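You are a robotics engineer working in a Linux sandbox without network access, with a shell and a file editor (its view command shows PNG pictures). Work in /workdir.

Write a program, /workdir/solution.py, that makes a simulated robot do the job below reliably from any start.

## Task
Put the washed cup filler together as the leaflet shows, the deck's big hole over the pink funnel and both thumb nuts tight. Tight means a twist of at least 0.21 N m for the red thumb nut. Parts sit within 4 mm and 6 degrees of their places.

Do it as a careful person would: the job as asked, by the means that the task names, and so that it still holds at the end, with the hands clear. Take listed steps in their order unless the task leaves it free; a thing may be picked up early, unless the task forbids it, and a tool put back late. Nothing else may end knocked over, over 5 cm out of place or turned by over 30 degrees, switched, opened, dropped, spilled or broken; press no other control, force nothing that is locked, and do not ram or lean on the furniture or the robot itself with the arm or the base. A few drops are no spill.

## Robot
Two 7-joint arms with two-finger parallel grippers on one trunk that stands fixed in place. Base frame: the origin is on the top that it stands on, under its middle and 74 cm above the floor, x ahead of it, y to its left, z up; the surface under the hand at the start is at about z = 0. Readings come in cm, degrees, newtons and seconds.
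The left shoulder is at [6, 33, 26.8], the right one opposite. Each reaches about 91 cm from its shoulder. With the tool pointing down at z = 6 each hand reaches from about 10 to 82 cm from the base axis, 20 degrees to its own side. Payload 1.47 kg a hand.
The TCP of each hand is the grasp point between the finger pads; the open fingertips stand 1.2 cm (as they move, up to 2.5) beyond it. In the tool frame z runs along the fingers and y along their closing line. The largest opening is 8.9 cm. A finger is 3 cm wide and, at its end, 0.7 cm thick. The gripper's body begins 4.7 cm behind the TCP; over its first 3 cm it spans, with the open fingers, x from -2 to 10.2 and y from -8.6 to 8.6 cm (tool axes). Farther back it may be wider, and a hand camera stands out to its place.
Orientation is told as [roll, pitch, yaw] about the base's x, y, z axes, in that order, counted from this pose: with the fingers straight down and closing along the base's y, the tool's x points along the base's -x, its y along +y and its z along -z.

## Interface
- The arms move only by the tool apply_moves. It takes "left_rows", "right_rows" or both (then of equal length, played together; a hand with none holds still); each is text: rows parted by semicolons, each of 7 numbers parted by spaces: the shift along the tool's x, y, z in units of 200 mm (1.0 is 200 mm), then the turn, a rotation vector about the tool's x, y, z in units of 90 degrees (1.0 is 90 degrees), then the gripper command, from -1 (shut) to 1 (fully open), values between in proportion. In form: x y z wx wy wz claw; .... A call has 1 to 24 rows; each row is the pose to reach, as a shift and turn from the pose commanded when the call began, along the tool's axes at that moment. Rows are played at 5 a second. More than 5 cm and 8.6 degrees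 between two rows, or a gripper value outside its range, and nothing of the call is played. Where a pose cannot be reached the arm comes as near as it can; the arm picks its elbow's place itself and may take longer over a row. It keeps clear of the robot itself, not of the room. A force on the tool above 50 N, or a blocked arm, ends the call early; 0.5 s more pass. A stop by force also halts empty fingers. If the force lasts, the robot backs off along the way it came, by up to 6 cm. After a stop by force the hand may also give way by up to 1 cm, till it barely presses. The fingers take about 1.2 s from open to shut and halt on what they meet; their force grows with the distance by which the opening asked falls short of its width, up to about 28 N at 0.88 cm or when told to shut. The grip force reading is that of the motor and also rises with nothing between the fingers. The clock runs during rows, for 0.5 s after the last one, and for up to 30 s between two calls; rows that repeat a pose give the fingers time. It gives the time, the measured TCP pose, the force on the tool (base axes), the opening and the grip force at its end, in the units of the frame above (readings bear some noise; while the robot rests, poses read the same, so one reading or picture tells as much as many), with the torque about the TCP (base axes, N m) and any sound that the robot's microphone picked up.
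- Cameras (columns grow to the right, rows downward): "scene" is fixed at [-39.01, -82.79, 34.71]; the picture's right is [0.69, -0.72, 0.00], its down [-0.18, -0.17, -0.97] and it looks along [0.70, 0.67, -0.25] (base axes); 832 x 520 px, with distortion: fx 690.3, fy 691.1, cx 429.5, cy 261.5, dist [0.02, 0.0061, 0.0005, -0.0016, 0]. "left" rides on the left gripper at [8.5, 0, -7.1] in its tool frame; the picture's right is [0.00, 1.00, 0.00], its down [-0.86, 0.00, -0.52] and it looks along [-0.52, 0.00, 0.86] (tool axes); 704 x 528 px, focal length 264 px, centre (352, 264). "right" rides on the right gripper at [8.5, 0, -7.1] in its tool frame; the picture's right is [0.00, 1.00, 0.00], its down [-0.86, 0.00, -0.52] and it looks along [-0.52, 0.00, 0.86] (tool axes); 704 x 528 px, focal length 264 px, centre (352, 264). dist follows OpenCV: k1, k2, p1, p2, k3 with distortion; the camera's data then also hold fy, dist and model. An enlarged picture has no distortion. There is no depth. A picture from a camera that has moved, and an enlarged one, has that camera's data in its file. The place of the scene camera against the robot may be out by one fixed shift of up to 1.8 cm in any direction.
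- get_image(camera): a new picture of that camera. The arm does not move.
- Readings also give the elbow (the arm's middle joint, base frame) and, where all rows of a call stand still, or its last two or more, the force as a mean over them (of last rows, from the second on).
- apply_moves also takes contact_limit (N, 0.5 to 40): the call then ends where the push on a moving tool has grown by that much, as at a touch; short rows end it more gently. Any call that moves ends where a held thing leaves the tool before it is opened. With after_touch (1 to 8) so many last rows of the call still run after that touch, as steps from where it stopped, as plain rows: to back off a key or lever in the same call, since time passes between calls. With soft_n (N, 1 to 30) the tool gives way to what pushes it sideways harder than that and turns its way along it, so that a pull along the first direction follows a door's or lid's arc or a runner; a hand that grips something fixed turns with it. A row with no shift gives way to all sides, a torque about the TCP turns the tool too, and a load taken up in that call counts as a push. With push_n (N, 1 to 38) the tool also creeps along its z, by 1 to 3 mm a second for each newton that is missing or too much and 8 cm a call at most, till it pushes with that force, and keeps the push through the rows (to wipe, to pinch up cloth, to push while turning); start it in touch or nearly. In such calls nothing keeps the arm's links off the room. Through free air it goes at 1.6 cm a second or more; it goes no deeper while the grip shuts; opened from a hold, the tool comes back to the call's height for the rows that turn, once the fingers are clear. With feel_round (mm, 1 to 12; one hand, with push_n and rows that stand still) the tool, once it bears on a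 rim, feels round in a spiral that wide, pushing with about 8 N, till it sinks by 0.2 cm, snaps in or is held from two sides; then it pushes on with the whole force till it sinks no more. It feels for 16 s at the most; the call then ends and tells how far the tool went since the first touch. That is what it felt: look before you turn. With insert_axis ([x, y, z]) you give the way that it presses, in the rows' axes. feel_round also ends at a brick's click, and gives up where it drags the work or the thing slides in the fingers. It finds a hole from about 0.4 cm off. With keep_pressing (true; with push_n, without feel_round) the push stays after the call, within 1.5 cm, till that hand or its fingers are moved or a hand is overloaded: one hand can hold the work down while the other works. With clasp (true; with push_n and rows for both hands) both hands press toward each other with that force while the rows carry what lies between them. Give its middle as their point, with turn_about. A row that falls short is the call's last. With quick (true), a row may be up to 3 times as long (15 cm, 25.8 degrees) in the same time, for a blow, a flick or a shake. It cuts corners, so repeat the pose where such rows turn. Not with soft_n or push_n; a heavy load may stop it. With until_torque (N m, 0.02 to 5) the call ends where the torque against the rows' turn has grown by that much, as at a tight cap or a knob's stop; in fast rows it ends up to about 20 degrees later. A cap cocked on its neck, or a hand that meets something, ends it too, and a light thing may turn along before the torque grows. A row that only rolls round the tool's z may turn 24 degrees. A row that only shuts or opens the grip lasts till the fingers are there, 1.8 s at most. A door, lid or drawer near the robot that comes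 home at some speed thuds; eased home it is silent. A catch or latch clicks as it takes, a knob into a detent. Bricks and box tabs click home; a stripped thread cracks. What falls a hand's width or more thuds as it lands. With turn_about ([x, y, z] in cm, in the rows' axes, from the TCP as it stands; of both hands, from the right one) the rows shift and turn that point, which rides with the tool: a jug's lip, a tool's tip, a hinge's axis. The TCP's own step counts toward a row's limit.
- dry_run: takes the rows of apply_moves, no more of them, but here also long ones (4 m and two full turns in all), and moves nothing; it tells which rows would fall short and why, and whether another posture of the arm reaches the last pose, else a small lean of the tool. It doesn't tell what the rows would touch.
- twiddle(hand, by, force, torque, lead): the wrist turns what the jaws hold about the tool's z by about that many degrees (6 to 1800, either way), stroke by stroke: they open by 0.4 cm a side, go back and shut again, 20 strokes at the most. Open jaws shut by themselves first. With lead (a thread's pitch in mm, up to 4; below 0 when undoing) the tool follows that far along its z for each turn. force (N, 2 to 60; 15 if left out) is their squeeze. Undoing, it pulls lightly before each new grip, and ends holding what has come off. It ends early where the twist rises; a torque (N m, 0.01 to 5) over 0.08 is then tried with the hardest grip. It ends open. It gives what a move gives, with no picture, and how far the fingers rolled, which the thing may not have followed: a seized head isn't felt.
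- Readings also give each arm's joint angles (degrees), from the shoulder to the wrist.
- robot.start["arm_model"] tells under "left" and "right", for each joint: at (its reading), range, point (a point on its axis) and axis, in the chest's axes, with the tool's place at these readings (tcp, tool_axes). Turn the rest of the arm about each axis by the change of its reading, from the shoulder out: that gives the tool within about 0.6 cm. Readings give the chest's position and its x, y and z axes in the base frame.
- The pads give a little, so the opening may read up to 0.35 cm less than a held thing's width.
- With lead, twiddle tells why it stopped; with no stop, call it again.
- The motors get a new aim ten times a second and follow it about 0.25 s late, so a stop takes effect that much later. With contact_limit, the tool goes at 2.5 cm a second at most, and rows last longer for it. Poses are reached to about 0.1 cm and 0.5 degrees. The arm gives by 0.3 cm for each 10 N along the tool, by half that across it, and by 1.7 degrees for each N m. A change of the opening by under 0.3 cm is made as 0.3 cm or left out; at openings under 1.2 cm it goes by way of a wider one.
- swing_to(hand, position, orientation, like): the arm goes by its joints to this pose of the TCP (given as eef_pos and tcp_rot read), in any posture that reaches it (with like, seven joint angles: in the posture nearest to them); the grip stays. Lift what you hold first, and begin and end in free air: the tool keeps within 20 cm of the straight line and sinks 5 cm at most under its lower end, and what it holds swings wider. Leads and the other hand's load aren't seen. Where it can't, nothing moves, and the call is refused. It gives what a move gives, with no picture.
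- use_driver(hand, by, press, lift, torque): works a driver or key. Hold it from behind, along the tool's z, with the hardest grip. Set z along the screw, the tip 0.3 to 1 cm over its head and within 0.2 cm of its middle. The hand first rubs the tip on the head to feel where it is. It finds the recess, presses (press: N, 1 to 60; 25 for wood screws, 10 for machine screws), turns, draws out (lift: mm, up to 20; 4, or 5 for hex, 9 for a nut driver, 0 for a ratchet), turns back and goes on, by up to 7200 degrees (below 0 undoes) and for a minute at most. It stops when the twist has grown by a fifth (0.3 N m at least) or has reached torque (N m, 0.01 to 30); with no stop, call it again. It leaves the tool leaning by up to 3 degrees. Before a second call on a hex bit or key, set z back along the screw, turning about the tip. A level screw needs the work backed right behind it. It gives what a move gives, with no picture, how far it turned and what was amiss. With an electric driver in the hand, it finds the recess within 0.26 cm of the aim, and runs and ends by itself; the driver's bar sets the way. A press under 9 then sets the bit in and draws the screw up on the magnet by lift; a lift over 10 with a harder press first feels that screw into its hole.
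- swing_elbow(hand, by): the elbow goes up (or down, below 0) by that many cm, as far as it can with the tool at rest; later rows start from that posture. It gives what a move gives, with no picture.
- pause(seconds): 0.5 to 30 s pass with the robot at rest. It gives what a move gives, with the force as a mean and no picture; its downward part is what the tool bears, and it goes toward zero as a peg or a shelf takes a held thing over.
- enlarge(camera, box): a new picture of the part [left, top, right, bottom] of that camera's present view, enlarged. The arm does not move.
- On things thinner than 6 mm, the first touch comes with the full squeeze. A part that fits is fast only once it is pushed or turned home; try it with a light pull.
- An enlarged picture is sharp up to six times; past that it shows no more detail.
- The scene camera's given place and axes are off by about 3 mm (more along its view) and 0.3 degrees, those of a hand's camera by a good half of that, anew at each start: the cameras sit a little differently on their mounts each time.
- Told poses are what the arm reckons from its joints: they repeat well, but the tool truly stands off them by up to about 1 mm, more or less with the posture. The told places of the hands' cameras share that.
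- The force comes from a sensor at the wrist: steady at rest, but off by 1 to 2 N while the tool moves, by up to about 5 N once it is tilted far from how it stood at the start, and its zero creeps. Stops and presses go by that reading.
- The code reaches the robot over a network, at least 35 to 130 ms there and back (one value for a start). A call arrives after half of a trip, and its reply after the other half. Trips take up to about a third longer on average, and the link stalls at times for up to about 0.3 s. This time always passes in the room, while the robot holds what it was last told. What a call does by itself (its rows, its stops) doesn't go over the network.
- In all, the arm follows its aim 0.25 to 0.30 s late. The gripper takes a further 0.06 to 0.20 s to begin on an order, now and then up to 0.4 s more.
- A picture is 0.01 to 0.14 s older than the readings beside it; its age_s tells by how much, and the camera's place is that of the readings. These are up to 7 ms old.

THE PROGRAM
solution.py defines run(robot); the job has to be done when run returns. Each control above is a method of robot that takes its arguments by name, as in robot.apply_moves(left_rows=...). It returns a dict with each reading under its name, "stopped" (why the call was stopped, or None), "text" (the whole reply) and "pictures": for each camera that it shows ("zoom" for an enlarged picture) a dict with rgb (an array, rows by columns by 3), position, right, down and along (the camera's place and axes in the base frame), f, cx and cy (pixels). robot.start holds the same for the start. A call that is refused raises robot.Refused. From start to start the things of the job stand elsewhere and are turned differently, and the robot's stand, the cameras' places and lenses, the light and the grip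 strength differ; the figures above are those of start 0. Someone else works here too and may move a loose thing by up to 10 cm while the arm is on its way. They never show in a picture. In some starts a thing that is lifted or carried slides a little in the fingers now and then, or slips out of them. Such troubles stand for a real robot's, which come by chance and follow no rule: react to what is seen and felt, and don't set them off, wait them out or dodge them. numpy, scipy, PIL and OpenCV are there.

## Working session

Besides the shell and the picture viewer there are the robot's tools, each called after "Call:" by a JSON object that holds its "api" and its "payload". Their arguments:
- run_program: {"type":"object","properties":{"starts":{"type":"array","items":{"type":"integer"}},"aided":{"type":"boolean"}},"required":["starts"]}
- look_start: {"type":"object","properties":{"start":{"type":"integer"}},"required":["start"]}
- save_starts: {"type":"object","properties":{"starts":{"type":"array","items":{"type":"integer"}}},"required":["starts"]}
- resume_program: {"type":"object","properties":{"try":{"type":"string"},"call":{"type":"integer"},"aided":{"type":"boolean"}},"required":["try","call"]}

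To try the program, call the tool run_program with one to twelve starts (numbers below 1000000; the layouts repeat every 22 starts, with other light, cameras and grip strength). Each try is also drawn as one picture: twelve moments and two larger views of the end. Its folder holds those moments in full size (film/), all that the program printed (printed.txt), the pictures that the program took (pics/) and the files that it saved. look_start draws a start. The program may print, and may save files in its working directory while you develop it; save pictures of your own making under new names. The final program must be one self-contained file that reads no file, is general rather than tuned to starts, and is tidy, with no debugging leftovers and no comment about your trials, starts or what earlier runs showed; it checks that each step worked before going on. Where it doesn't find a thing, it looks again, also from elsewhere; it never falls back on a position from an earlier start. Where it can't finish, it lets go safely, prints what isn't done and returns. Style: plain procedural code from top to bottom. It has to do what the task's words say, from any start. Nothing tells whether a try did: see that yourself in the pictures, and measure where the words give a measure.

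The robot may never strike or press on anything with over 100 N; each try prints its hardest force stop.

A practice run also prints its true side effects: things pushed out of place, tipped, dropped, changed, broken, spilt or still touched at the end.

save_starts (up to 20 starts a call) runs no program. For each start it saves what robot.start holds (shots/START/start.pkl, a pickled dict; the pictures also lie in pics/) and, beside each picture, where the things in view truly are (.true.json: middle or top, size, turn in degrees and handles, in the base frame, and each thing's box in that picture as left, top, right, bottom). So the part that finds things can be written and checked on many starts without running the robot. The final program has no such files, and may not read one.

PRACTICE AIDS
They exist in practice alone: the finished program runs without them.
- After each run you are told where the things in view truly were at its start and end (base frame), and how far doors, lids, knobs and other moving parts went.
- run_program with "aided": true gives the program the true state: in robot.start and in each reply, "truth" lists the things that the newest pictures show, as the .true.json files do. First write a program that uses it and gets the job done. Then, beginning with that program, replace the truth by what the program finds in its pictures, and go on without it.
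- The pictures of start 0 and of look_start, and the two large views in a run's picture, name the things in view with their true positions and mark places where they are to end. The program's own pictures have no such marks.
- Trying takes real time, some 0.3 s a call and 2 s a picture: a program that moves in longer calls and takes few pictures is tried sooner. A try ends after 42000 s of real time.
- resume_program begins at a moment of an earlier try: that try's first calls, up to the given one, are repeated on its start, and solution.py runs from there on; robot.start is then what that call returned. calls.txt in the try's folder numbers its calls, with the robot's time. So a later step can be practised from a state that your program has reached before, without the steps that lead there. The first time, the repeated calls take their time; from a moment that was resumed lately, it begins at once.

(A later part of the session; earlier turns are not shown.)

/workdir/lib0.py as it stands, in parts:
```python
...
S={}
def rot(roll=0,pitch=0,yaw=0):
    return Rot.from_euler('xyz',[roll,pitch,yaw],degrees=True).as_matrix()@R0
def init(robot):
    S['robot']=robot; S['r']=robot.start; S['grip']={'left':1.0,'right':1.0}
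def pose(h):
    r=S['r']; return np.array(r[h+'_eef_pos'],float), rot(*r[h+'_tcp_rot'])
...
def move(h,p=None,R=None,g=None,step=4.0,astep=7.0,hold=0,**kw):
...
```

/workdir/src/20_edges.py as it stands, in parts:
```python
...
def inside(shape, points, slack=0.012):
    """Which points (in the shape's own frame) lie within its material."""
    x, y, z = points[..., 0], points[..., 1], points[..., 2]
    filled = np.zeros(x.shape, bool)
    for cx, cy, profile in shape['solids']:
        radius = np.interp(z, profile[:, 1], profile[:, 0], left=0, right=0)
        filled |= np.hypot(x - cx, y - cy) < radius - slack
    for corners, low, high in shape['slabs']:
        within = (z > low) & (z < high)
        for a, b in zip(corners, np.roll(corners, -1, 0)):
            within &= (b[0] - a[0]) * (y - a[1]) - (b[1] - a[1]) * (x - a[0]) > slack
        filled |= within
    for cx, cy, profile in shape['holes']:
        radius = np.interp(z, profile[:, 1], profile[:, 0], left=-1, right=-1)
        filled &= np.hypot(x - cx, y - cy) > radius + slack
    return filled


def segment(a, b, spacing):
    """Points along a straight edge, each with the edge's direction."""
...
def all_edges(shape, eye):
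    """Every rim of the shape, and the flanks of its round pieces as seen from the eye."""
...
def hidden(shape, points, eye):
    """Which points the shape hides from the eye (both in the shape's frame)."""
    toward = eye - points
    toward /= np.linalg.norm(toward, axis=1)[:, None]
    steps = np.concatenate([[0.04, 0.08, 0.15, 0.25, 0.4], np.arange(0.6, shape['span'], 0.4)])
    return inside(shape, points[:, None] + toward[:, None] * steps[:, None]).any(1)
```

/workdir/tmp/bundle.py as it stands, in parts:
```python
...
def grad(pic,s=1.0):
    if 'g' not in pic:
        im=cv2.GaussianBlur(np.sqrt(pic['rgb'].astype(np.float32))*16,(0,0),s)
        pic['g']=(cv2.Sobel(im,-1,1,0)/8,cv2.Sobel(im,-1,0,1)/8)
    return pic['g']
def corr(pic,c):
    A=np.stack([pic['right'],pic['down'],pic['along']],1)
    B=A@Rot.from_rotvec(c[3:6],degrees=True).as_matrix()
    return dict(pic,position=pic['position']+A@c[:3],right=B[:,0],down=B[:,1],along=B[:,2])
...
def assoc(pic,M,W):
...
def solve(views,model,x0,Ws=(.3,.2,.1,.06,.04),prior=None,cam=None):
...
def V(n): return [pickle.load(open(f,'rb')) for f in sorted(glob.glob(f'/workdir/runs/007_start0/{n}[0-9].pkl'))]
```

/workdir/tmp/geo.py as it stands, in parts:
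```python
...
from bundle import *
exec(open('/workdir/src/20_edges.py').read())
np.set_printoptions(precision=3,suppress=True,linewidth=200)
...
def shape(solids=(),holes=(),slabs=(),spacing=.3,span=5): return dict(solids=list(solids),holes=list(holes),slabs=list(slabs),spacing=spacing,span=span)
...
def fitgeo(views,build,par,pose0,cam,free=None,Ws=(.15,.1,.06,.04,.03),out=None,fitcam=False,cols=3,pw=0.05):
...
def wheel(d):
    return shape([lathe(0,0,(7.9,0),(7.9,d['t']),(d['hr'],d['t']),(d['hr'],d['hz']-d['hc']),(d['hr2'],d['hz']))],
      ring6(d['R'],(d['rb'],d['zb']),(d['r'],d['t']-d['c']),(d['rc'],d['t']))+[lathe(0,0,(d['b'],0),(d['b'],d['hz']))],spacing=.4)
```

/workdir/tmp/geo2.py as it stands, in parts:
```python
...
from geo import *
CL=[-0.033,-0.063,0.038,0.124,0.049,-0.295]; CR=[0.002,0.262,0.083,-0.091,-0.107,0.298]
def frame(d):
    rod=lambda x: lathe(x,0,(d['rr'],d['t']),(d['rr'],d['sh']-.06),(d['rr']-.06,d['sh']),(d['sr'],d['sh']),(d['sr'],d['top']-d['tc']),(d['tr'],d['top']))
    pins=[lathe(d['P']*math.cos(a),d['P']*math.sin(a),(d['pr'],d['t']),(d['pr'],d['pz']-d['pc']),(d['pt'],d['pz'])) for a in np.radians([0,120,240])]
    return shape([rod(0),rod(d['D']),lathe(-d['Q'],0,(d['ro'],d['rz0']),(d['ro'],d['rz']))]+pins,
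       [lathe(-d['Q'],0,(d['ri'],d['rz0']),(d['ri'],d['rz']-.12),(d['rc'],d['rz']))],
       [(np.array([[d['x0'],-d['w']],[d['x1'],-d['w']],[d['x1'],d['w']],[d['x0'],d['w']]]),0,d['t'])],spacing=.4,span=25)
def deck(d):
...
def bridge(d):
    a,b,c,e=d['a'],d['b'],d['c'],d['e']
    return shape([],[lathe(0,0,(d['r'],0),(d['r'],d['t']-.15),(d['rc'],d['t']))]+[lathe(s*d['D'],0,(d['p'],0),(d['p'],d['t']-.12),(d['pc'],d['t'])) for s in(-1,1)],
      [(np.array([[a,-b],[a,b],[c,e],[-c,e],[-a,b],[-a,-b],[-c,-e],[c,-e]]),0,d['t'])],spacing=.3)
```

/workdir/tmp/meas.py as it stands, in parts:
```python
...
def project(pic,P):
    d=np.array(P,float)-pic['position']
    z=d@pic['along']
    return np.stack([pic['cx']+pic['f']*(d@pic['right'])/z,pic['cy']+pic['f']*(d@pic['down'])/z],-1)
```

View /workdir/tmp/m1.png

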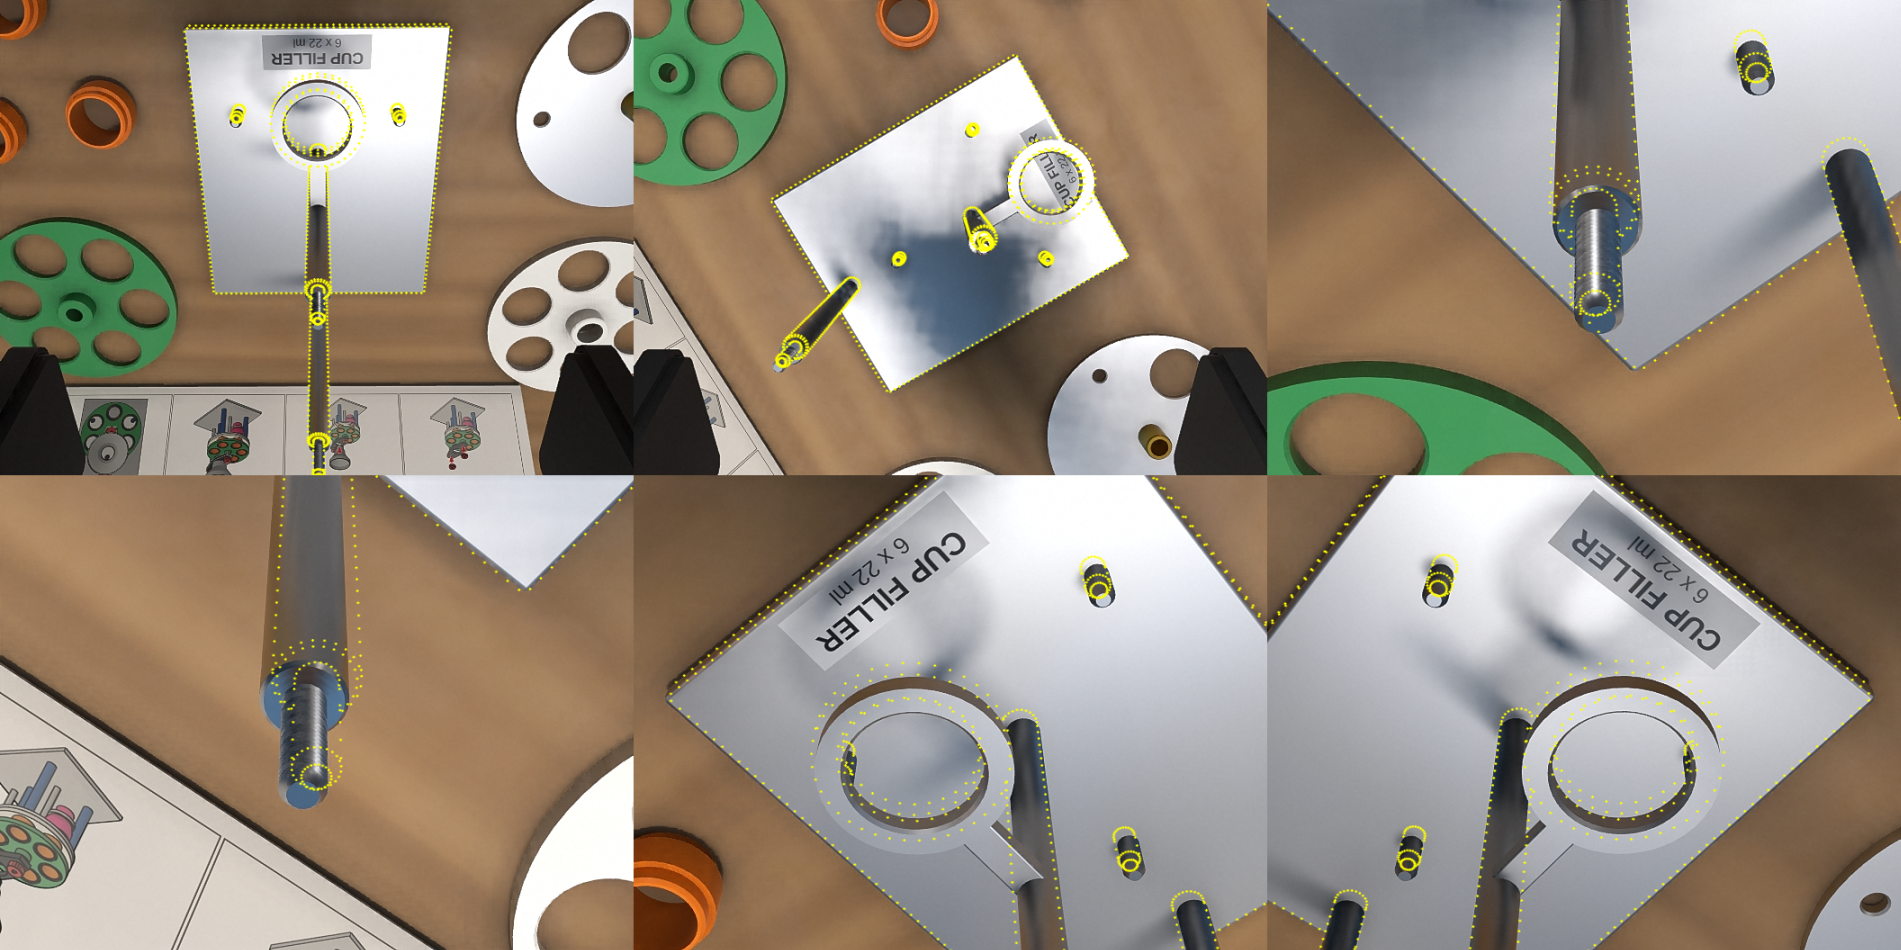

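```bash
cd /workdir; python3 - <<'EOF' 2>&1 | head -40
import sys; sys.path.insert(0,'/workdir/tmp')
from geo2 import *
vs=V('frame')+V('tipa')+V('tipb')+V('ring'); vs=[vs[i] for i in (0,3,6,8,10,11)]
obs={'c00':[(0,186,28),(4,668,695)],'c01':[(0,449,28),(1,1129,256),(5,1872,695)],'c11':[(0,426,293),(1,891,392)],'c10':[(0,213,293),(1,774,201),(2,1635,369),(3,527,590)],
'pR':[(0,235,123),(1,973,128),(5,1433,600)],'pL':[(0,401,123),(1,1049,261),(4,1104,600)],'p0':[(1,897,261),(2,1759,86),(4,1135,872),(5,1404,872)],
'ta':[(0,318,325),(1,984,247),(2,1598,319)],'tb':[(1,779,368),(3,303,795)],'ring':[(4,914,770),(5,1622,771),(0,317,130)]}
for cam in ([0]*6,CL,[-0.01,0.063,0.147,0.414,0.001,-0.175]):
  print(cam)
  for k,o in obs.items():
    rs=[ray(corr(vs[i],np.array(cam)),*mp(x+.5,y+.5)) for i,x,y in o]; P=tri(*rs)
    print(k,P,np.array([np.linalg.norm(np.cross(P-a,d)) for a,d in rs]).round(2))
EOF
```

```text
[0, 0, 0, 0, 0, 0]
c00 [ 19.21 -21.27   1.16] [0.02 0.02]
c01 [19.16 -4.64  1.11] [0.14 0.11 0.11]
c11 [39.47 -4.47  1.68] [0.06 0.06]
c10 [ 32.66 -16.35  16.93] [4.15 3.94 2.36 4.88]
pR [ 24.63 -18.32   3.35] [0.06 0.06 0.06]
pL [24.6  -7.62  3.48] [0.06 0.04 0.04]
p0 [ 33.91 -12.98   3.07] [0.09 0.16 0.09 0.08]
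ta [ 27.76 -12.98  19.95] [0.02 0.03 0.04]
tb [ 38.48 -12.74  19.28] [0.05 0.05]
ring [ 22.65 -12.99   9.49] [0.04 0.09 0.13]
[-0.033, -0.063, 0.038, 0.124, 0.049, -0.295]
c00 [ 19.21 -21.39   0.82] [0.01 0.  ]
c01 [19.02 -4.76  0.99] [0.1  0.06 0.08]
c11 [39.41 -4.45  1.37] [0.1 0.1]
c10 [ 32.67 -16.38  16.72] [4.14 4.   2.38 4.89]
pR [ 24.57 -18.4    3.24] [0.06 0.04 0.03]
pL [24.53 -7.65  3.19] [0.05 0.13 0.09]
p0 [ 33.9  -12.97   2.82] [0.12 0.13 0.14 0.03]
ta [ 27.73 -13.01  19.76] [0.04 0.04 0.03]
tb [ 38.43 -12.79  19.2 ] [0.05 0.06]
ring [ 22.63 -13.01   9.28] [0.03 0.08 0.1 ]
[-0.01, 0.063, 0.147, 0.414, 0.001, -0.175]
c00 [ 19.17 -21.38   0.7 ] [0.01 0.02]
c01 [19.02 -4.78  0.93] [0.08 0.03 0.07]
c11 [39.41 -4.51  1.17] [0.14 0.14]
c10 [ 32.63 -16.37  16.77] [4.18 4.   2.37 4.93]
pR [ 24.53 -18.42   3.2 ] [0.08 0.07 0.02]
pL [24.52 -7.68  3.1 ] [0.06 0.16 0.12]
p0 [ 33.9  -13.01   2.69] [0.17 0.14 0.15 0.04]
ta [ 27.74 -13.02  19.76] [0.06 0.03 0.05]
tb [ 38.3  -12.87  19.46] [0.08 0.08]
ring [ 22.63 -13.01   9.24] [0.03 0.08 0.09]
```

```bash
cd /workdir; cat > tmp/geo3.py <<'EOF'
import sys; sys.path.insert(0,'/workdir/tmp')
from geo2 import *
import geo
def perview(p,sh,pose,cam,Ws=(.15,.1,.06,.04,.03,.03)):
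    p=dict(p); grad(p); p=corr(p,np.array(cam))
    x=np.array([pose[0],pose[1],pose[3] if len(pose)>3 else 0,0,0,pose[2]],float)
    for W in Ws:
        R=Rot.from_euler('xyz',x[3:],degrees=True).as_matrix()
        eye=R.T@(p['position']-x[:3]); M=all_edges(sh,eye); M=M[~hidden(sh,M[:,:3],eye)]
        def W_(x):
            R=Rot.from_euler('xyz',x[3:],degrees=True).as_matrix(); return np.hstack([M[:,:3]@R.T+x[:3],M[:,3:]@R.T])
        q,n,w=assoc(p,W_(x),W)
        res=lambda x:((project(p,W_(x)[:,:3])-q)*n).sum(1)*w
        for it in range(5):
            r=res(x); J=np.stack([(res(x+1e-4*e)-r)/1e-4 for e in np.eye(6)],1); ww=1/(1+(r/(W/3))**2)
            x=x-np.linalg.solve(J.T@(J*ww[:,None])+np.eye(6)*.01,J.T@(ww*r))
    r=res(x); return x,np.sqrt((r[w>0]**2).mean()),(w>0).mean()
EOF
python3 - <<'EOF' 2>&1 | head -40
import sys; sys.path.insert(0,'/workdir/tmp')
from geo3 import *
cov=wheel({'t': 0.8, 'hr': 1.4, 'hz': 2.0, 'hc': 0.1, 'hr2': 1.3, 'R': 5.2, 'rb': 2.02, 'zb': 0.12, 'r': 2.02, 'c': 0.15, 'rc': 2.16, 'b': 0.66})
cup=wheel({'t': 0.8, 'hr': 1.5, 'hz': 2.12, 'hc': 0.1, 'hr2': 1.4, 'R': 5.2, 'rb': 1.97, 'zb': 0.08, 'r': 1.97, 'c': 0.11, 'rc': 2.07, 'b': 1.03})
for p in V('cover')+[L('cover_top'),L('cover_obl')]: print(perview(p,cov,[41.05,-32.63,24.6],CR))
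for p in V('cup')+[L('cup_top'),L('cup_obl')]: print(perview(p,cup,[43,8.97,12.6],CL))
EOF
```

```text
(array([ 41.048, -32.629,   0.003,   0.013,   0.006,  24.624]), np.float64(0.01976373777559108), np.float64(0.9490616621983914))
(array([ 41.05 , -32.634,  -0.019,  -0.155,   0.03 ,  24.628]), np.float64(0.015432191413661537), np.float64(0.9770580296896086))
(array([ 41.036, -32.607,   0.004,  -0.097,  -0.06 ,  24.615]), np.float64(0.01872688305874391), np.float64(0.9380888290713324))
(array([ 41.064, -32.634,  -0.014,  -0.006,   0.088,  24.633]), np.float64(0.015806852525907363), np.float64(0.9891745602165088))
(array([ 41.052, -32.626,   0.009,  -0.199,  -0.105,  24.625]), np.float64(0.020088273374209153), np.float64(0.9341397849462365))
(array([ 41.052, -32.634,  -0.014,   0.002,  -0.082,  24.648]), np.float64(0.015652270181949573), np.float64(0.9608636977058029))
(array([ 41.058, -32.62 ,  -0.006,  -0.176,   0.027,  24.638]), np.float64(0.015975133850388873), np.float64(0.9808219178082191))
(array([ 41.037, -32.638,  -0.001,   0.022,   0.022,  24.629]), np.float64(0.016394898166991422), np.float64(0.889487870619946))
(array([43.009,  8.962,  0.021, -0.2  , -0.048, 12.601]), np.float64(0.023279448079589815), np.float64(0.9478737997256516))
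(array([43.002,  8.963,  0.032,  0.032, -0.154, 12.58 ]), np.float64(0.022650377557443653), np.float64(0.9459084604715673))
(array([42.982,  8.963,  0.017, -0.049, -0.075, 12.587]), np.float64(0.021804188744052416), np.float64(0.943758573388203))
(array([43.007,  8.97 ,  0.025,  0.055,  0.079, 12.582]), np.float64(0.02404951116131168), np.float64(0.9583911234396671))
(array([43.013,  8.957,  0.026,  0.025, -0.02 , 12.613]), np.float64(0.021094649579120155), np.float64(0.9642857142857143))
(array([43.013,  8.976,  0.021, -0.178,  0.154, 12.591]), np.float64(0.02473284310594266), np.float64(0.9483960948396095))
(array([43.023,  8.963,  0.028,  0.094, -0.178, 12.549]), np.float64(0.024788526575576203), np.float64(0.9575070821529745))
(array([43.014,  8.969,  0.027, -0.177, -0.033, 12.604]), np.float64(0.01909162866363836), np.float64(0.9188445667125172))
```

```bash
cd /workdir; python3 - <<'EOF' 2>&1 | head -20
import sys; sys.path.insert(0,'/workdir/tmp')
from geo3 import *
vs=V('frame')+V('tipa')+V('tipb')+V('ring')
par=dict(rr=.6,t=.8,sh=17.5,sr=.3,top=19.7,tc=.2,tr=.18,P=6.2,pr=.38,pz=3.0,pc=.3,pt=.25,D=10.4,Q=5.2,ro=2.57,rz0=8.6,rz=9.2,ri=1.8,rc=1.91,x0=-8.7,x1=12.1,w=8.5)
x=fitgeo(vs,frame,par,[27.7,-13,0],CL,free=['t','sh','top','pz','rz','rz0','D','x0','x1','w'],fitcam=True,Ws=(.2,.15,.1,.1,.06,.04,.03),cols=4)
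par.update(zip([k for k in par if k in ['t','sh','top','pz','rz','rz0','D','x0','x1','w']],x[9:]))
for p in vs[:6]+vs[10:]: print(perview(p,frame(par),x[6:9],x[:6]))
fitgeo([vs[i] for i in (0,3,6,8,10,11)],frame,par,x[6:9],x[:6],free=[],out='tmp/m1.png',Ws=(.03,),cols=3)
EOF
```

```text
rms 0.0366 frac 0.61
cam [ 0.016 -0.076  0.046  0.179 -0.123  0.302] pose [ 27.791 -13.057  -0.035]
{'t': 0.969, 'sh': 17.485, 'top': 19.686, 'pz': 2.851, 'D': 10.412, 'rz0': 8.792, 'rz': 9.364, 'x0': -8.668, 'x1': 11.856, 'w': 8.345}
(array([ 27.776, -13.056,   0.016,   0.007,   0.031,  -0.035]), np.float64(0.037996659621098654), np.float64(0.82981220657277))
(array([ 27.795, -13.091,   0.018,  -0.049,  -0.128,  -0.028]), np.float64(0.04231233039199278), np.float64(0.9131832797427653))
(array([ 27.787, -13.064,  -0.008,  -0.055,   0.033,  -0.023]), np.float64(0.04282449377664098), np.float64(0.8428571428571429))
(array([ 27.805, -13.058,   0.01 ,   0.004,  -0.017,  -0.053]), np.float64(0.03807832442493044), np.float64(0.9015151515151515))
(array([ 27.805, -13.046,   0.001,   0.014,  -0.056,  -0.017]), np.float64(0.038283129972207126), np.float64(0.827979274611399))
(array([ 27.793, -13.063,   0.021,  -0.059,  -0.1  ,  -0.059]), np.float64(0.037155869863526404), np.float64(0.9128094725511302))
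(array([ 27.81 , -13.049,   0.007,  -0.006,  -0.067,   0.024]), np.float64(0.022744005296390882), np.float64(0.4870689655172414))
(array([ 27.801, -13.041,  -0.027,  -0.04 ,   0.048,  -0.025]), np.float64(0.023746992894464455), np.float64(0.4848156182212581))
rms 0.0327 frac 0.54
cam [ 0.016 -0.076  0.046  0.179 -0.123  0.302] pose [ 27.796 -13.056  -0.038]
{}
```

View /workdir/tmp/m1.png

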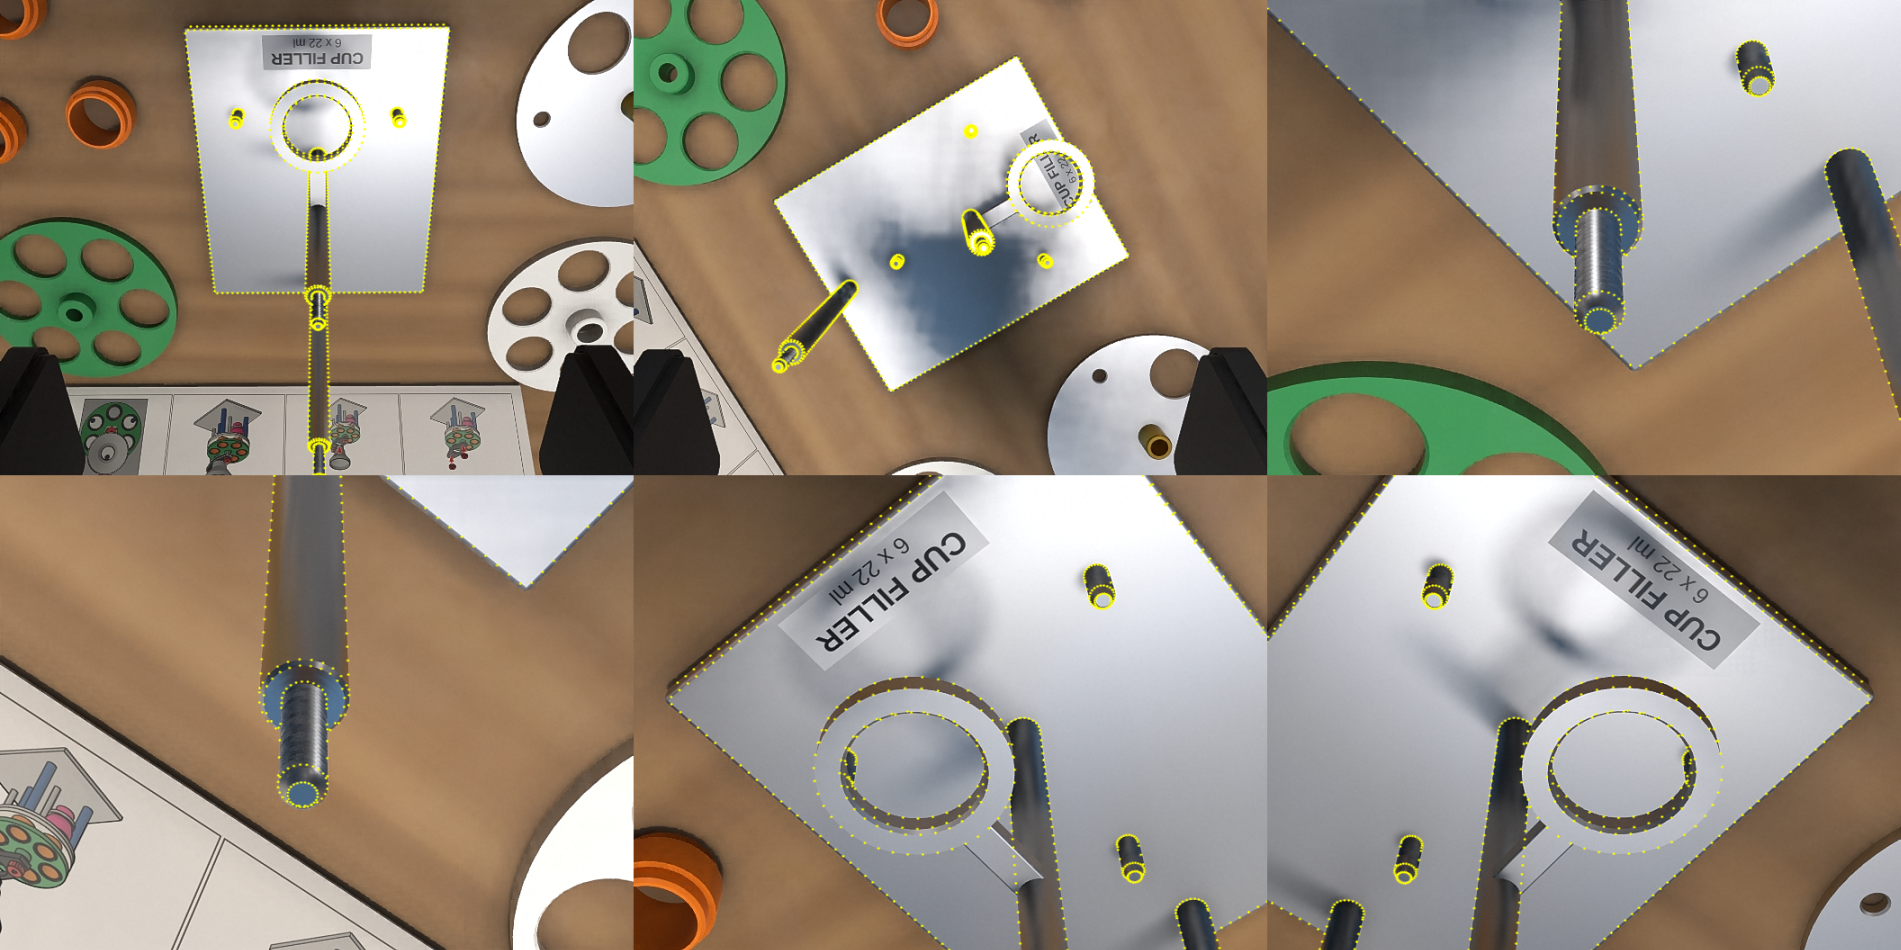

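```bash
cd /workdir; python3 - <<'EOF'
s=open('src/20_edges.py').read()
s=s.replace("""    for corners, low, high in shape['slabs']:
        within = (z > low) & (z < high)
        for a, b in zip(corners, np.roll(corners, -1, 0)):
            within &= (b[0] - a[0]) * (y - a[1]) - (b[1] - a[1]) * (x - a[0]) > slack
        filled |= within
""","""    for corners, profile in shape['slabs']:
        inset = np.interp(z, profile[:, 1], profile[:, 0], left=np.inf, right=np.inf)
        within = np.ones(x.shape, bool)
        for a, b in zip(corners, np.roll(corners, -1, 0)):
            along = (b - a) / np.linalg.norm(b - a)
            within &= along[0] * (y - a[1]) - along[1] * (x - a[0]) > inset + slack
        filled |= within
""")
s=s.replace("""    for corners, low, high in shape['slabs']:
        for a, b in zip(corners, np.roll(corners, -1, 0)):
            edges += [segment([*a, z], [*b, z], spacing) for z in (low, high)]
""","""    for corners, profile in shape['slabs']:
        for inset, z in profile:
            outline = corners - inset * np.sign(corners)
            edges += [segment([*a, z], [*b, z], spacing) for a, b in zip(outline, np.roll(outline, -1, 0))]
""")
open('src/20_edges.py','w').write(s)
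s=open('tmp/geo2.py').read()
s=s.replace("[d['x0'],d['w']]]),0,d['t'])]","[d['x0'],d['w']]]),np.array([[0,d['zb']],[0,d['t']-d['bz']],[d['bv'],d['t']]]))]").replace("[c,-e]]),0,d['t'])]","[c,-e]]),np.array([[0,0],[0,d['t']]]))]")
s=s.replace("CL=[-0.033,-0.063,0.038,0.124,0.049,-0.295]","CL=[0.016,-0.076,0.046,0.179,-0.123,0.302]")
open('tmp/geo2.py','w').write(s)
EOF
python3 - <<'EOF' 2>&1 | head -40
import sys; sys.path.insert(0,'/workdir/tmp')
from geo3 import *
vs=V('frame')+V('tipa')+V('tipb')+V('ring')
par=dict(rr=.6,t=1.,zb=0.,bz=.15,bv=.15,sh=17.5,sr=.3,top=19.7,tc=.2,tr=.18,P=6.2,pr=.38,pz=2.85,pc=.3,pt=.25,D=10.4,Q=5.2,ro=2.57,rz0=8.8,rz=9.37,ri=1.8,rc=1.91,x0=-8.8,x1=12.0,w=8.5)
x=fitgeo(vs,frame,par,[27.8,-13.05,0],CL,fitcam=True,Ws=(.06,.05,.04,.04,.03,.03),cols=4)
C=x[:6]
W=(.15,.1,.1,.06,.04,.04,.03)
fitgeo(V('deck'),deck,dict(t=.6,hr=.97,hz=2.6,hc=.1,hr2=.87,R=5.2,r=1.9,rc=1.98,b=.645,P=6.2,pr=.5,pc=.6),[24.3,8.5,40],C,out='tmp/d.png',cols=4,Ws=W)
fitgeo(V('cup'),wheel,dict(t=.8,hr=1.5,hz=2.1,hc=.1,hr2=1.4,R=5.2,rb=1.97,zb=0,r=1.97,c=.1,rc=2.07,b=1.03),[43,8.97,12.4],C,Ws=W)
fitgeo(V('funnel')+[L('funnel_obl')],funnel,dict(r0=1.7,z1=2.2,r1=2.1,r2=2.7,z2=3.7,h=5.2,i0=1.5,y1=2.2,i2=2.5,y2=3.7),[49.1,25.9,0],C,out='tmp/f.png',cols=5,Ws=(.3,.2)+W)
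fitgeo(V('nut'),nut,dict(r0=1.4,r=1.35,h=1.5,i=.32,c=.1,ic=.43),[38.3,21.7,0],C,out='tmp/n.png',cols=4,Ws=W)
fitgeo(V('leg'),leg,dict(r=.9,z0=1.2,sh=12.6,s=.4,h=13.2,c=.25,s2=.25),[26.5,23.3,0],C,out='tmp/l.png',cols=4,Ws=W)
fitgeo(V('hopper')+[L('hopper_obl')],hopper,dict(r0=1.85,z0=2,r1=2.5,z1=5,r2=5.3,z2=8.4,h=9.8,i0=1.65,y1=5,i2=5.09,y2=8.4),[44.1,-49.6,0],CR,out='tmp/h.png',cols=5,Ws=(.3,.2)+W)
fitgeo(V('tube'),tube,dict(s=1.88,z0=.7,r=2.15,z1=2.2,h=2.9,c=.1,s2=1.78,i=1.64),[27.7,-41.8,0],CR,out='tmp/t.png',cols=4,Ws=W)
fitgeo(V('bridge'),bridge,dict(a=6.6,b=1.3,c=1.8,e=2.8,r=2.0,t=1.,rc=2.12,D=5.2,p=.35,pc=.47),[24.1,-51.3,18],CR,out='tmp/b.png',cols=4,Ws=(.3,.2)+W)
ims=[cv2.imread(f'tmp/{k}.png') for k in 'fhltb']
cv2.imwrite('tmp/m1.png',np.vstack([cv2.resize(i,None,fx=1900/i.shape[1],fy=1900/i.shape[1],interpolation=cv2.INTER_AREA) for i in ims]))
EOF
```

```text
rms 0.0326 frac 0.61
rms 0.0323 frac 0.61
cam [ 0.016 -0.066  0.083  0.192 -0.119  0.295] pose [ 27.795 -13.055  -0.041]
{'rr': 0.591, 't': 0.967, 'zb': -0.439, 'bz': 0.024, 'bv': 0.008, 'sh': 17.478, 'sr': 0.29, 'top': 19.679, 'tc': 0.129, 'tr': 0.198, 'P': 6.202, 'pr': 0.385, 'pz': 2.762, 'pc': 0.209, 'pt': 0.212, 'D': 10.4, 'Q': 5.205, 'ro': 2.553, 'rz0': 8.82, 'rz': 9.377, 'ri': 1.775, 'rc': 1.896, 'x0': -8.668, 'x1': 11.858, 'w': 8.351}
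rms 0.0285 frac 0.95
cam [ 0.017 -0.065  0.083  0.192 -0.119  0.295] pose [24.295  8.459 39.988]
{'t': 0.567, 'hr': 0.966, 'hz': 2.57, 'hc': 0.111, 'hr2': 0.88, 'R': 5.197, 'r': 1.994, 'rc': 1.987, 'b': 0.647, 'P': 6.199, 'pr': 0.496, 'pc': 0.591}
rms 0.027 frac 0.96
cam [ 0.021 -0.063  0.082  0.191 -0.117  0.295] pose [43.008  8.957 11.992]
{'t': 0.77, 'hr': 1.49, 'hz': 2.096, 'hc': 0.118, 'hr2': 1.4, 'R': 5.204, 'rb': 1.99, 'zb': 0.002, 'r': 1.971, 'c': 0.128, 'rc': 2.06, 'b': 1.03}
rms 0.0148 frac 0.84
cam [ 0.017 -0.065  0.082  0.191 -0.119  0.295] pose [49.147 25.842  0.   ]
{'r0': 1.647, 'z1': 2.366, 'r1': 2.199, 'r2': 2.697, 'z2': 3.553, 'h': 5.162, 'i0': 1.512, 'y1': 2.551, 'i2': 2.49, 'y2': 3.56}
rms 0.016 frac 0.8
cam [ 0.016 -0.066  0.083  0.192 -0.119  0.295] pose [38.307 21.665  0.002]
{'r0': 1.351, 'r': 1.355, 'h': 1.428, 'i': 0.34, 'c': 0.067, 'ic': 0.437}
rms 0.0165 frac 0.92
cam [ 0.016 -0.066  0.083  0.192 -0.119  0.295] pose [26.53  23.224  0.   ]
{'r': 0.896, 'z0': 1.15, 'sh': 12.633, 's': 0.4, 'h': 13.377, 'c': 0.44, 's2': 0.284}
rms 0.0161 frac 0.89
cam [ 0.003  0.262  0.083 -0.091 -0.107  0.298] pose [ 44.156 -49.666  -0.002]
{'r0': 1.955, 'z0': 2.199, 'r1': 2.57, 'z1': 5.249, 'r2': 5.297, 'z2': 8.224, 'h': 9.825, 'i0': 1.77, 'y1': 4.851, 'i2': 5.079, 'y2': 8.25}
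rms 0.0149 frac 0.93
cam [ 0.     0.262  0.083 -0.091 -0.108  0.298] pose [ 27.737 -41.838   0.   ]
{'s': 1.896, 'z0': 0.761, 'r': 2.148, 'z1': 2.165, 'h': 2.913, 'c': 0.17, 's2': 1.777, 'i': 1.637}
rms 0.0217 frac 0.93
cam [ 0.     0.262  0.083 -0.091 -0.108  0.298] pose [ 24.142 -51.342  17.417]
{'a': 6.591, 'b': 1.302, 'c': 1.785, 'e': 2.803, 'r': 2.037, 't': 1.006, 'rc': 2.12, 'D': 5.195, 'p': 0.367, 'pc': 0.461}
```

View /workdir/tmp/m1.png

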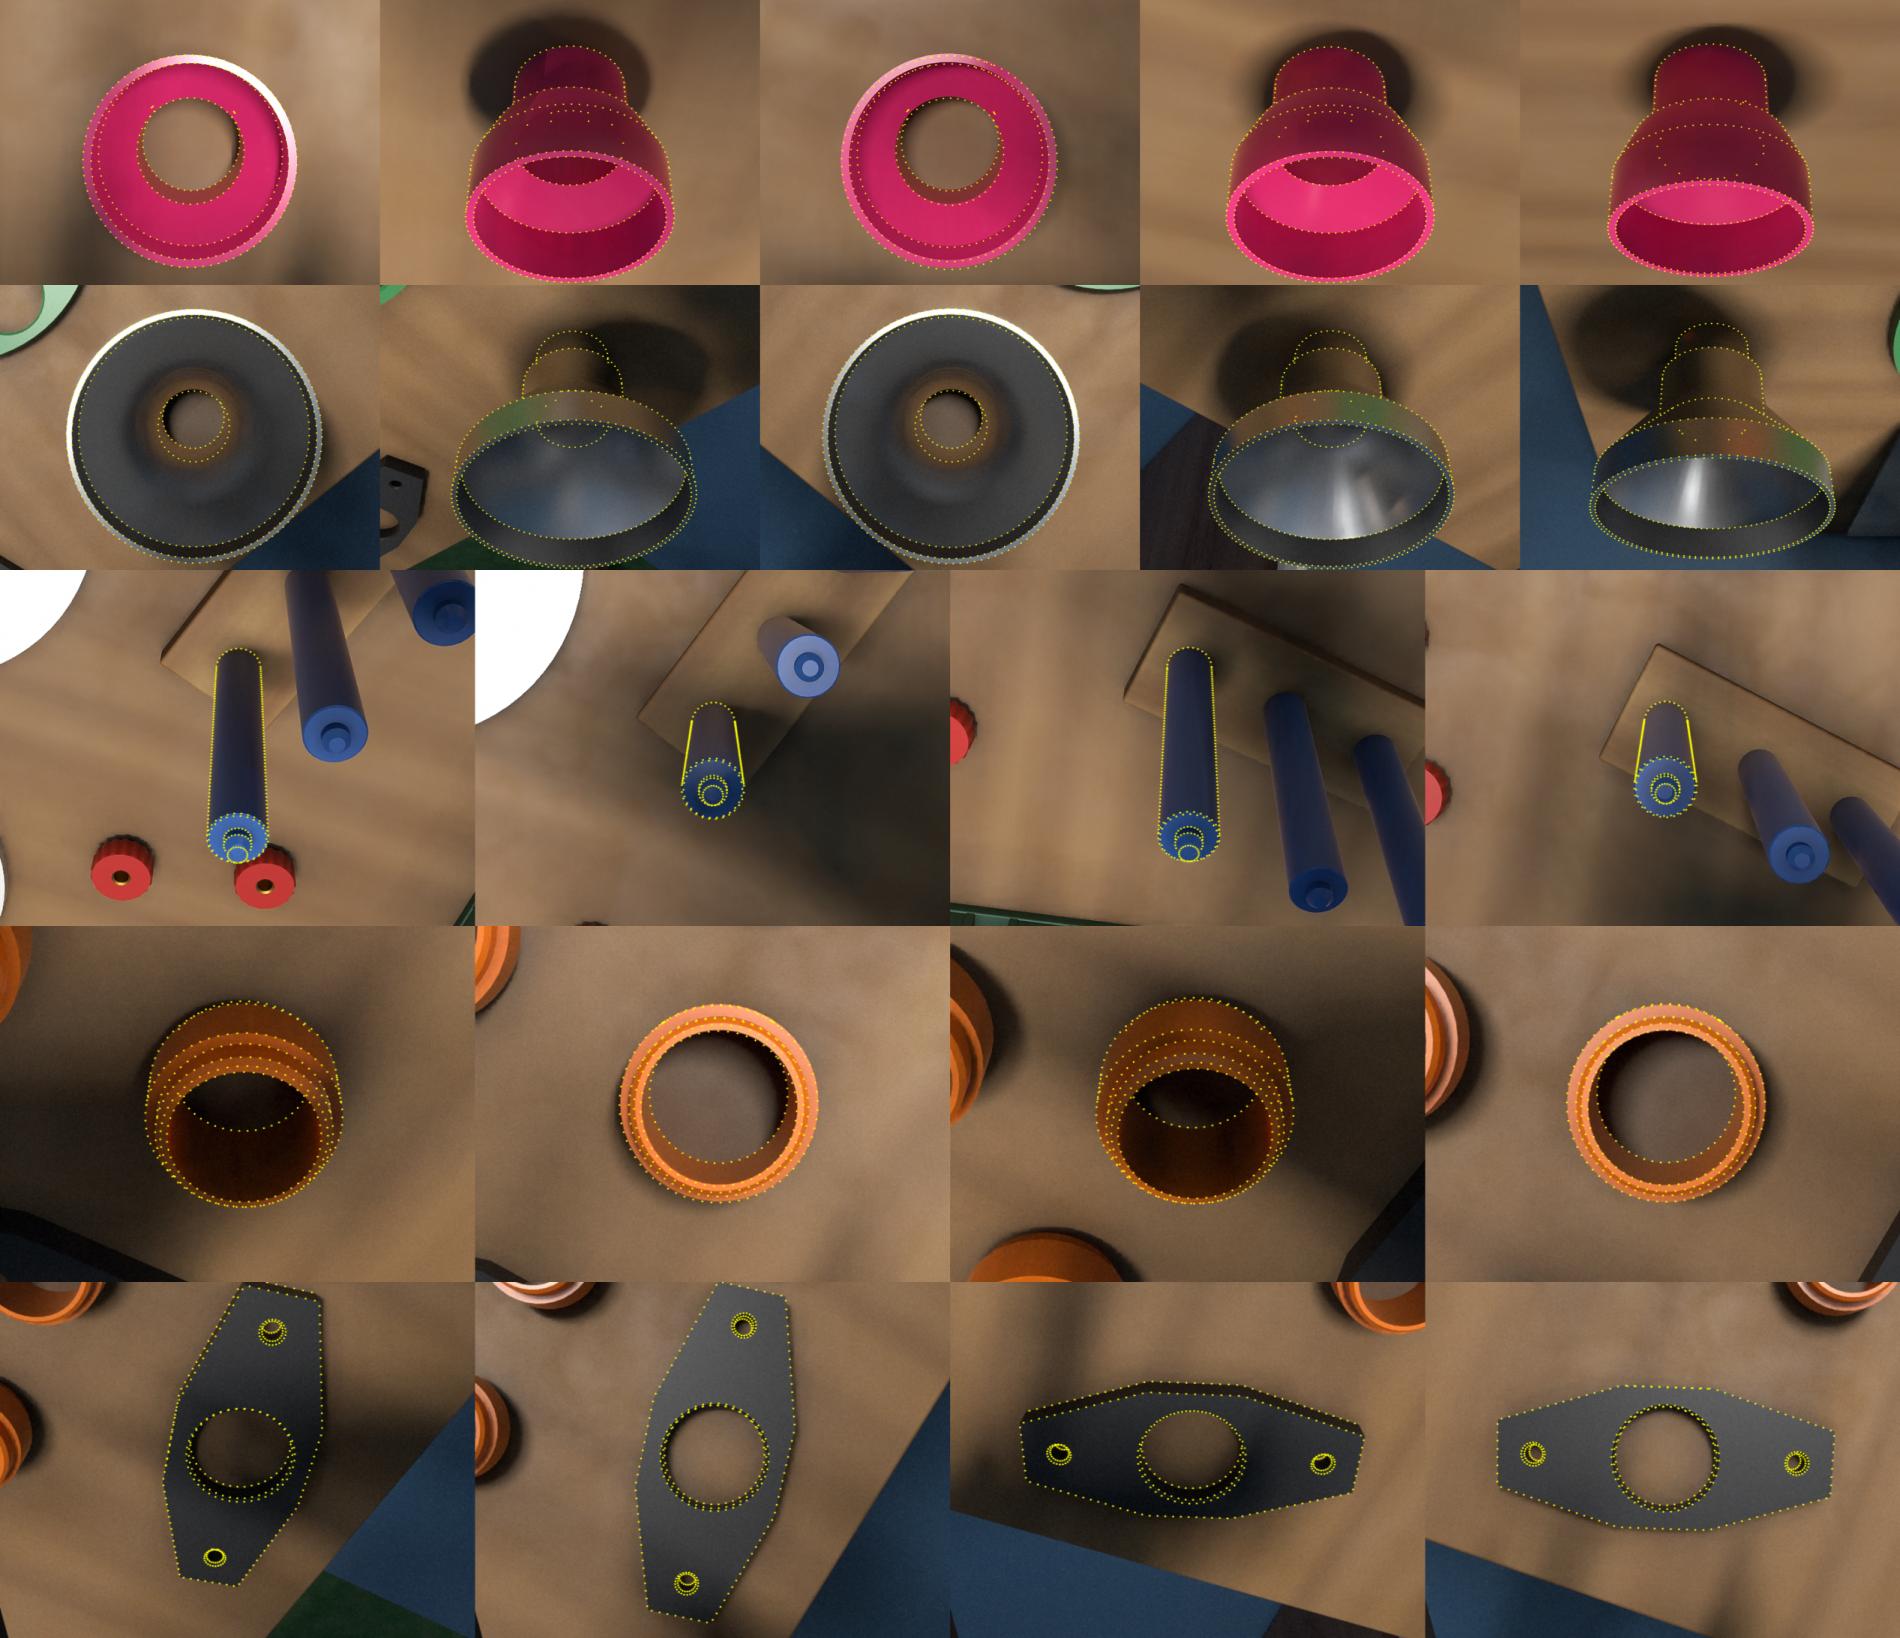

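```bash
cd /workdir; cat > tmp/main.py <<'EOF'
import pickle
def run(robot):
    init(robot)
    sc=robot.start['pictures']['scene']
    move('left',[40,25,45])
    P=np.array([32.,-45,36])
    az=math.degrees(math.atan2(P[1]-sc['position'][1],P[0]-sc['position'][0]))
    for k,(yaw,g) in enumerate([(az-180,0.0),(az-180,-0.55),(az-90,-0.55),(az-90,1)]):
        move('right',P,rot(0,0,yaw),g=g,hold=8)
        move('right',P,rot(0,0,yaw),g=g,hold=3)
        print(S['r']['text'])
        u=project(sc,P+[0,0,8]); s=125
        z=robot.enlarge(camera='scene',box=[int(u[0]-s*1.6),int(max(0,u[1]-s)),int(u[0]+s*1.6),int(u[1]+s)])['pictures']['zoom']
        z['tcp']=pose('right'); z['w']=S['r']['right_grip_width']
        pickle.dump(z,open('g%d.pkl'%k,'wb'))
        robot.get_image(camera='right')
EOF
sed -i 's/np.array(\[32.,-45,36\])/np.array([32.,-45,15])/' tmp/main.py; sed -i "s/    P=np.array(\[32.,-45,15\])/    P=np.array([32.,-45,15]); move('right',[32,-45,32])/" tmp/main.py; cat lib0.py tmp/main.py > solution.py
```

```text
(no output)
```

Call:
{"api": "run_program", "payload": {"starts": [8]}}

```text
start 8: the program ran to its end; ended at 29 s after 19 calls; force stops 0; side effects: none; picture: runs/008_start8/film.png
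truly, at the start (base frame, cm): filler frame middle [34.4, -18.0, 9.9], turned -90.0 degrees; filler funnel middle [59.7, 8.6, 2.6], turned -79.0 degrees; filler leg middle [26.4, 23.7, 7.2], turned -116.0 degrees; filler leg middle [30.4, 21.8, 7.2], turned -116.0 degrees; filler leg middle [34.3, 19.8, 7.2], turned -116.0 degrees; filler deck middle [17.1, 1.1, 1.3], turned -82.0 degrees; cup wheel middle [43.3, 2.8, 1.1], turned -82.0 degrees; portion tube middle [16.5, -27.2, 1.4], turned -109.0 degrees; portion tube middle [17.0, -33.8, 1.4], turned -88.0 degrees; portion tube middle [14.3, -46.5, 1.4], turned -99.0 degrees; portion tube middle [32.1, -31.0, 1.4], turned -76.0 degrees; portion tube middle [28.7, -38.7, 1.4], turned -71.0 degrees; portion tube middle [31.0, -46.0, 1.4], turned -96.0 degrees; cover wheel middle [46.0, -37.6, 1.0], turned -65.0 degrees; hopper bridge middle [29.4, -55.9, 0.5], turned -99.0 degrees; filler hopper middle [49.0, -54.9, 4.9], turned -87.0 degrees
truly, at the end (base frame, cm): filler frame middle [34.4, -18.0, 9.9], turned -90.0 degrees; filler funnel middle [59.7, 8.6, 2.6], turned -79.0 degrees; filler leg middle [26.4, 23.7, 7.2], turned -116.0 degrees; filler leg middle [30.4, 21.8, 7.2], turned -116.0 degrees; filler leg middle [34.3, 19.8, 7.2], turned -116.0 degrees; filler deck middle [17.1, 1.1, 1.3], turned -82.0 degrees; cup wheel middle [43.3, 2.8, 1.1], turned -82.0 degrees; portion tube middle [16.5, -27.2, 1.4], turned -109.0 degrees; portion tube middle [17.0, -33.8, 1.4], turned -88.0 degrees; portion tube middle [14.3, -46.5, 1.4], turned -99.0 degrees; portion tube middle [32.1, -31.0, 1.4], turned -76.0 degrees; portion tube middle [28.7, -38.7, 1.4], turned -71.0 degrees; portion tube middle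 [31.0, -46.0, 1.4], turned -96.0 degrees; cover wheel middle [46.0, -37.6, 1.0], turned -65.0 degrees; hopper bridge middle [29.4, -55.9, 0.5], turned -99.0 degrees; filler hopper middle [49.0, -54.9, 4.9], turned -87.0 degrees
0, 0.0, 0.0], [0.0, 1.0, 0.0], [0.0, 0.0, 1.0]]
time: 17.6
left_eef_pos: [39.99, 24.97, 45.04]
left_tcp_rot: [0.0, 0.0, 0.0]
left_force: [-0.1, -0.2, -0.1]
left_mean force: [-0.02, -0.3, -0.07]
left_wrist_torque: [0.03, -0.02, 0.0]
left_grip_width: 8.89
left_grip_force: 0.0
left_joint angles: [31.0, -20.6, -12.8, 99.9, -4.6, 100.2, -161.8]
left_elbow: [1.91, 36.8, 56.02]
right_eef_pos: [31.99, -45.05, 15.04]
right_tcp_rot: [0.2, 0.2, -113.8]
right_force: [0.1, 0.0, -0.2]
right_mean force: [0.0, 0.2, -0.16]
right_wrist_torque: [0.0, 0.02, -0.01]
right_grip_width: 2.03
right_grip_force: 0.1
right_joint angles: [27.7, -48.5, -50.9, 156.6, -39.7, 64.8, -58.4]
right_elbow: [-9.6, -45.81, 48.7]
right joints allow a turn about the tool's z of: [320.0, -140.0]
chest position: [0.01, 0.02, 26.81]
chest axes: [[1.0, 0.0, 0.0], [0.0, 1.0, 0.0], [0.0, 0.0, 1.0]]
time: 24.2
left_eef_pos: [39.99, 24.97, 45.04]
left_tcp_rot: [0.0, 0.0, 0.0]
left_force: [0.0, -0.3, 0.0]
left_mean force: [-0.03, -0.31, -0.01]
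left_wrist_torque: [0.05, 0.0, 0.0]
left_grip_width: 8.89
left_grip_force: 0.0
left_joint angles: [31.0, -20.6, -12.8, 99.9, -4.5, 100.2, -161.8]
left_elbow: [1.91, 36.8, 56.02]
right_eef_pos: [31.98, -45.04, 14.97]
right_tcp_rot: [0.0, 0.2, -23.8]
right_force: [-0.1, 0.1, -0.3]
right_mean force: [-0.06, 0.02, -0.26]
right_wrist_torque: [-0.02, -0.02, -0.01]
right_grip_width: 2.03
right_grip_force: 0.0
right_joint angles: [41.7, -63.7, -60.1, 154.4, -52.4, 78.2, -137.0]
right_elbow: [-9.69, -53.11, 42.19]
right joints allow a turn about the tool's z of: [360.0, -50.0]
chest position: [0.01, 0.02, 26.81]
chest axes: [[1.0, 0.0, 0.0], [0.0, 1.0, 0.0], [0.0, 0.0, 1.0]]
time: 28.5
left_eef_pos: [39.99, 24.97, 45.04]
left_tcp_rot: [0.0, 0.0, 0.0]
left_force: [-0.1, -0.3, -0.1]
left_mean force: [-0.05, -0.31, 0.01]
left_wrist_torque: [0.05, -0.01, 0.0]
left_grip_width: 8.89
left_grip_force: 0.1
left_joint angles: [31.0, -20.6, -12.8, 99.9, -4.5, 100.2, -161.8]
left_elbow: [1.91, 36.8, 56.02]
right_eef_pos: [32.04, -45.02, 15.01]
right_tcp_rot: [0.0, 0.1, -23.9]
right_force: [-0.2, 0.0, 0.1]
right_mean force: [-0.28, 0.17, -0.07]
right_wrist_torque: [0.0, -0.03, 0.0]
right_grip_width: 8.89
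right_grip_force: 0.1
right_joint angles: [41.6, -63.6, -60.0, 154.4, -52.4, 78.0, -137.0]
right_elbow: [-9.7, -53.01, 42.21]
right joints allow a turn about the tool's z of: [360.0, -50.0]
chest position: [0.01, 0.02, 26.81]
chest axes: [[1.0, 0.0, 0.0], [0.0, 1.0, 0.0], [0.0, 0.0, 1.0]]
```

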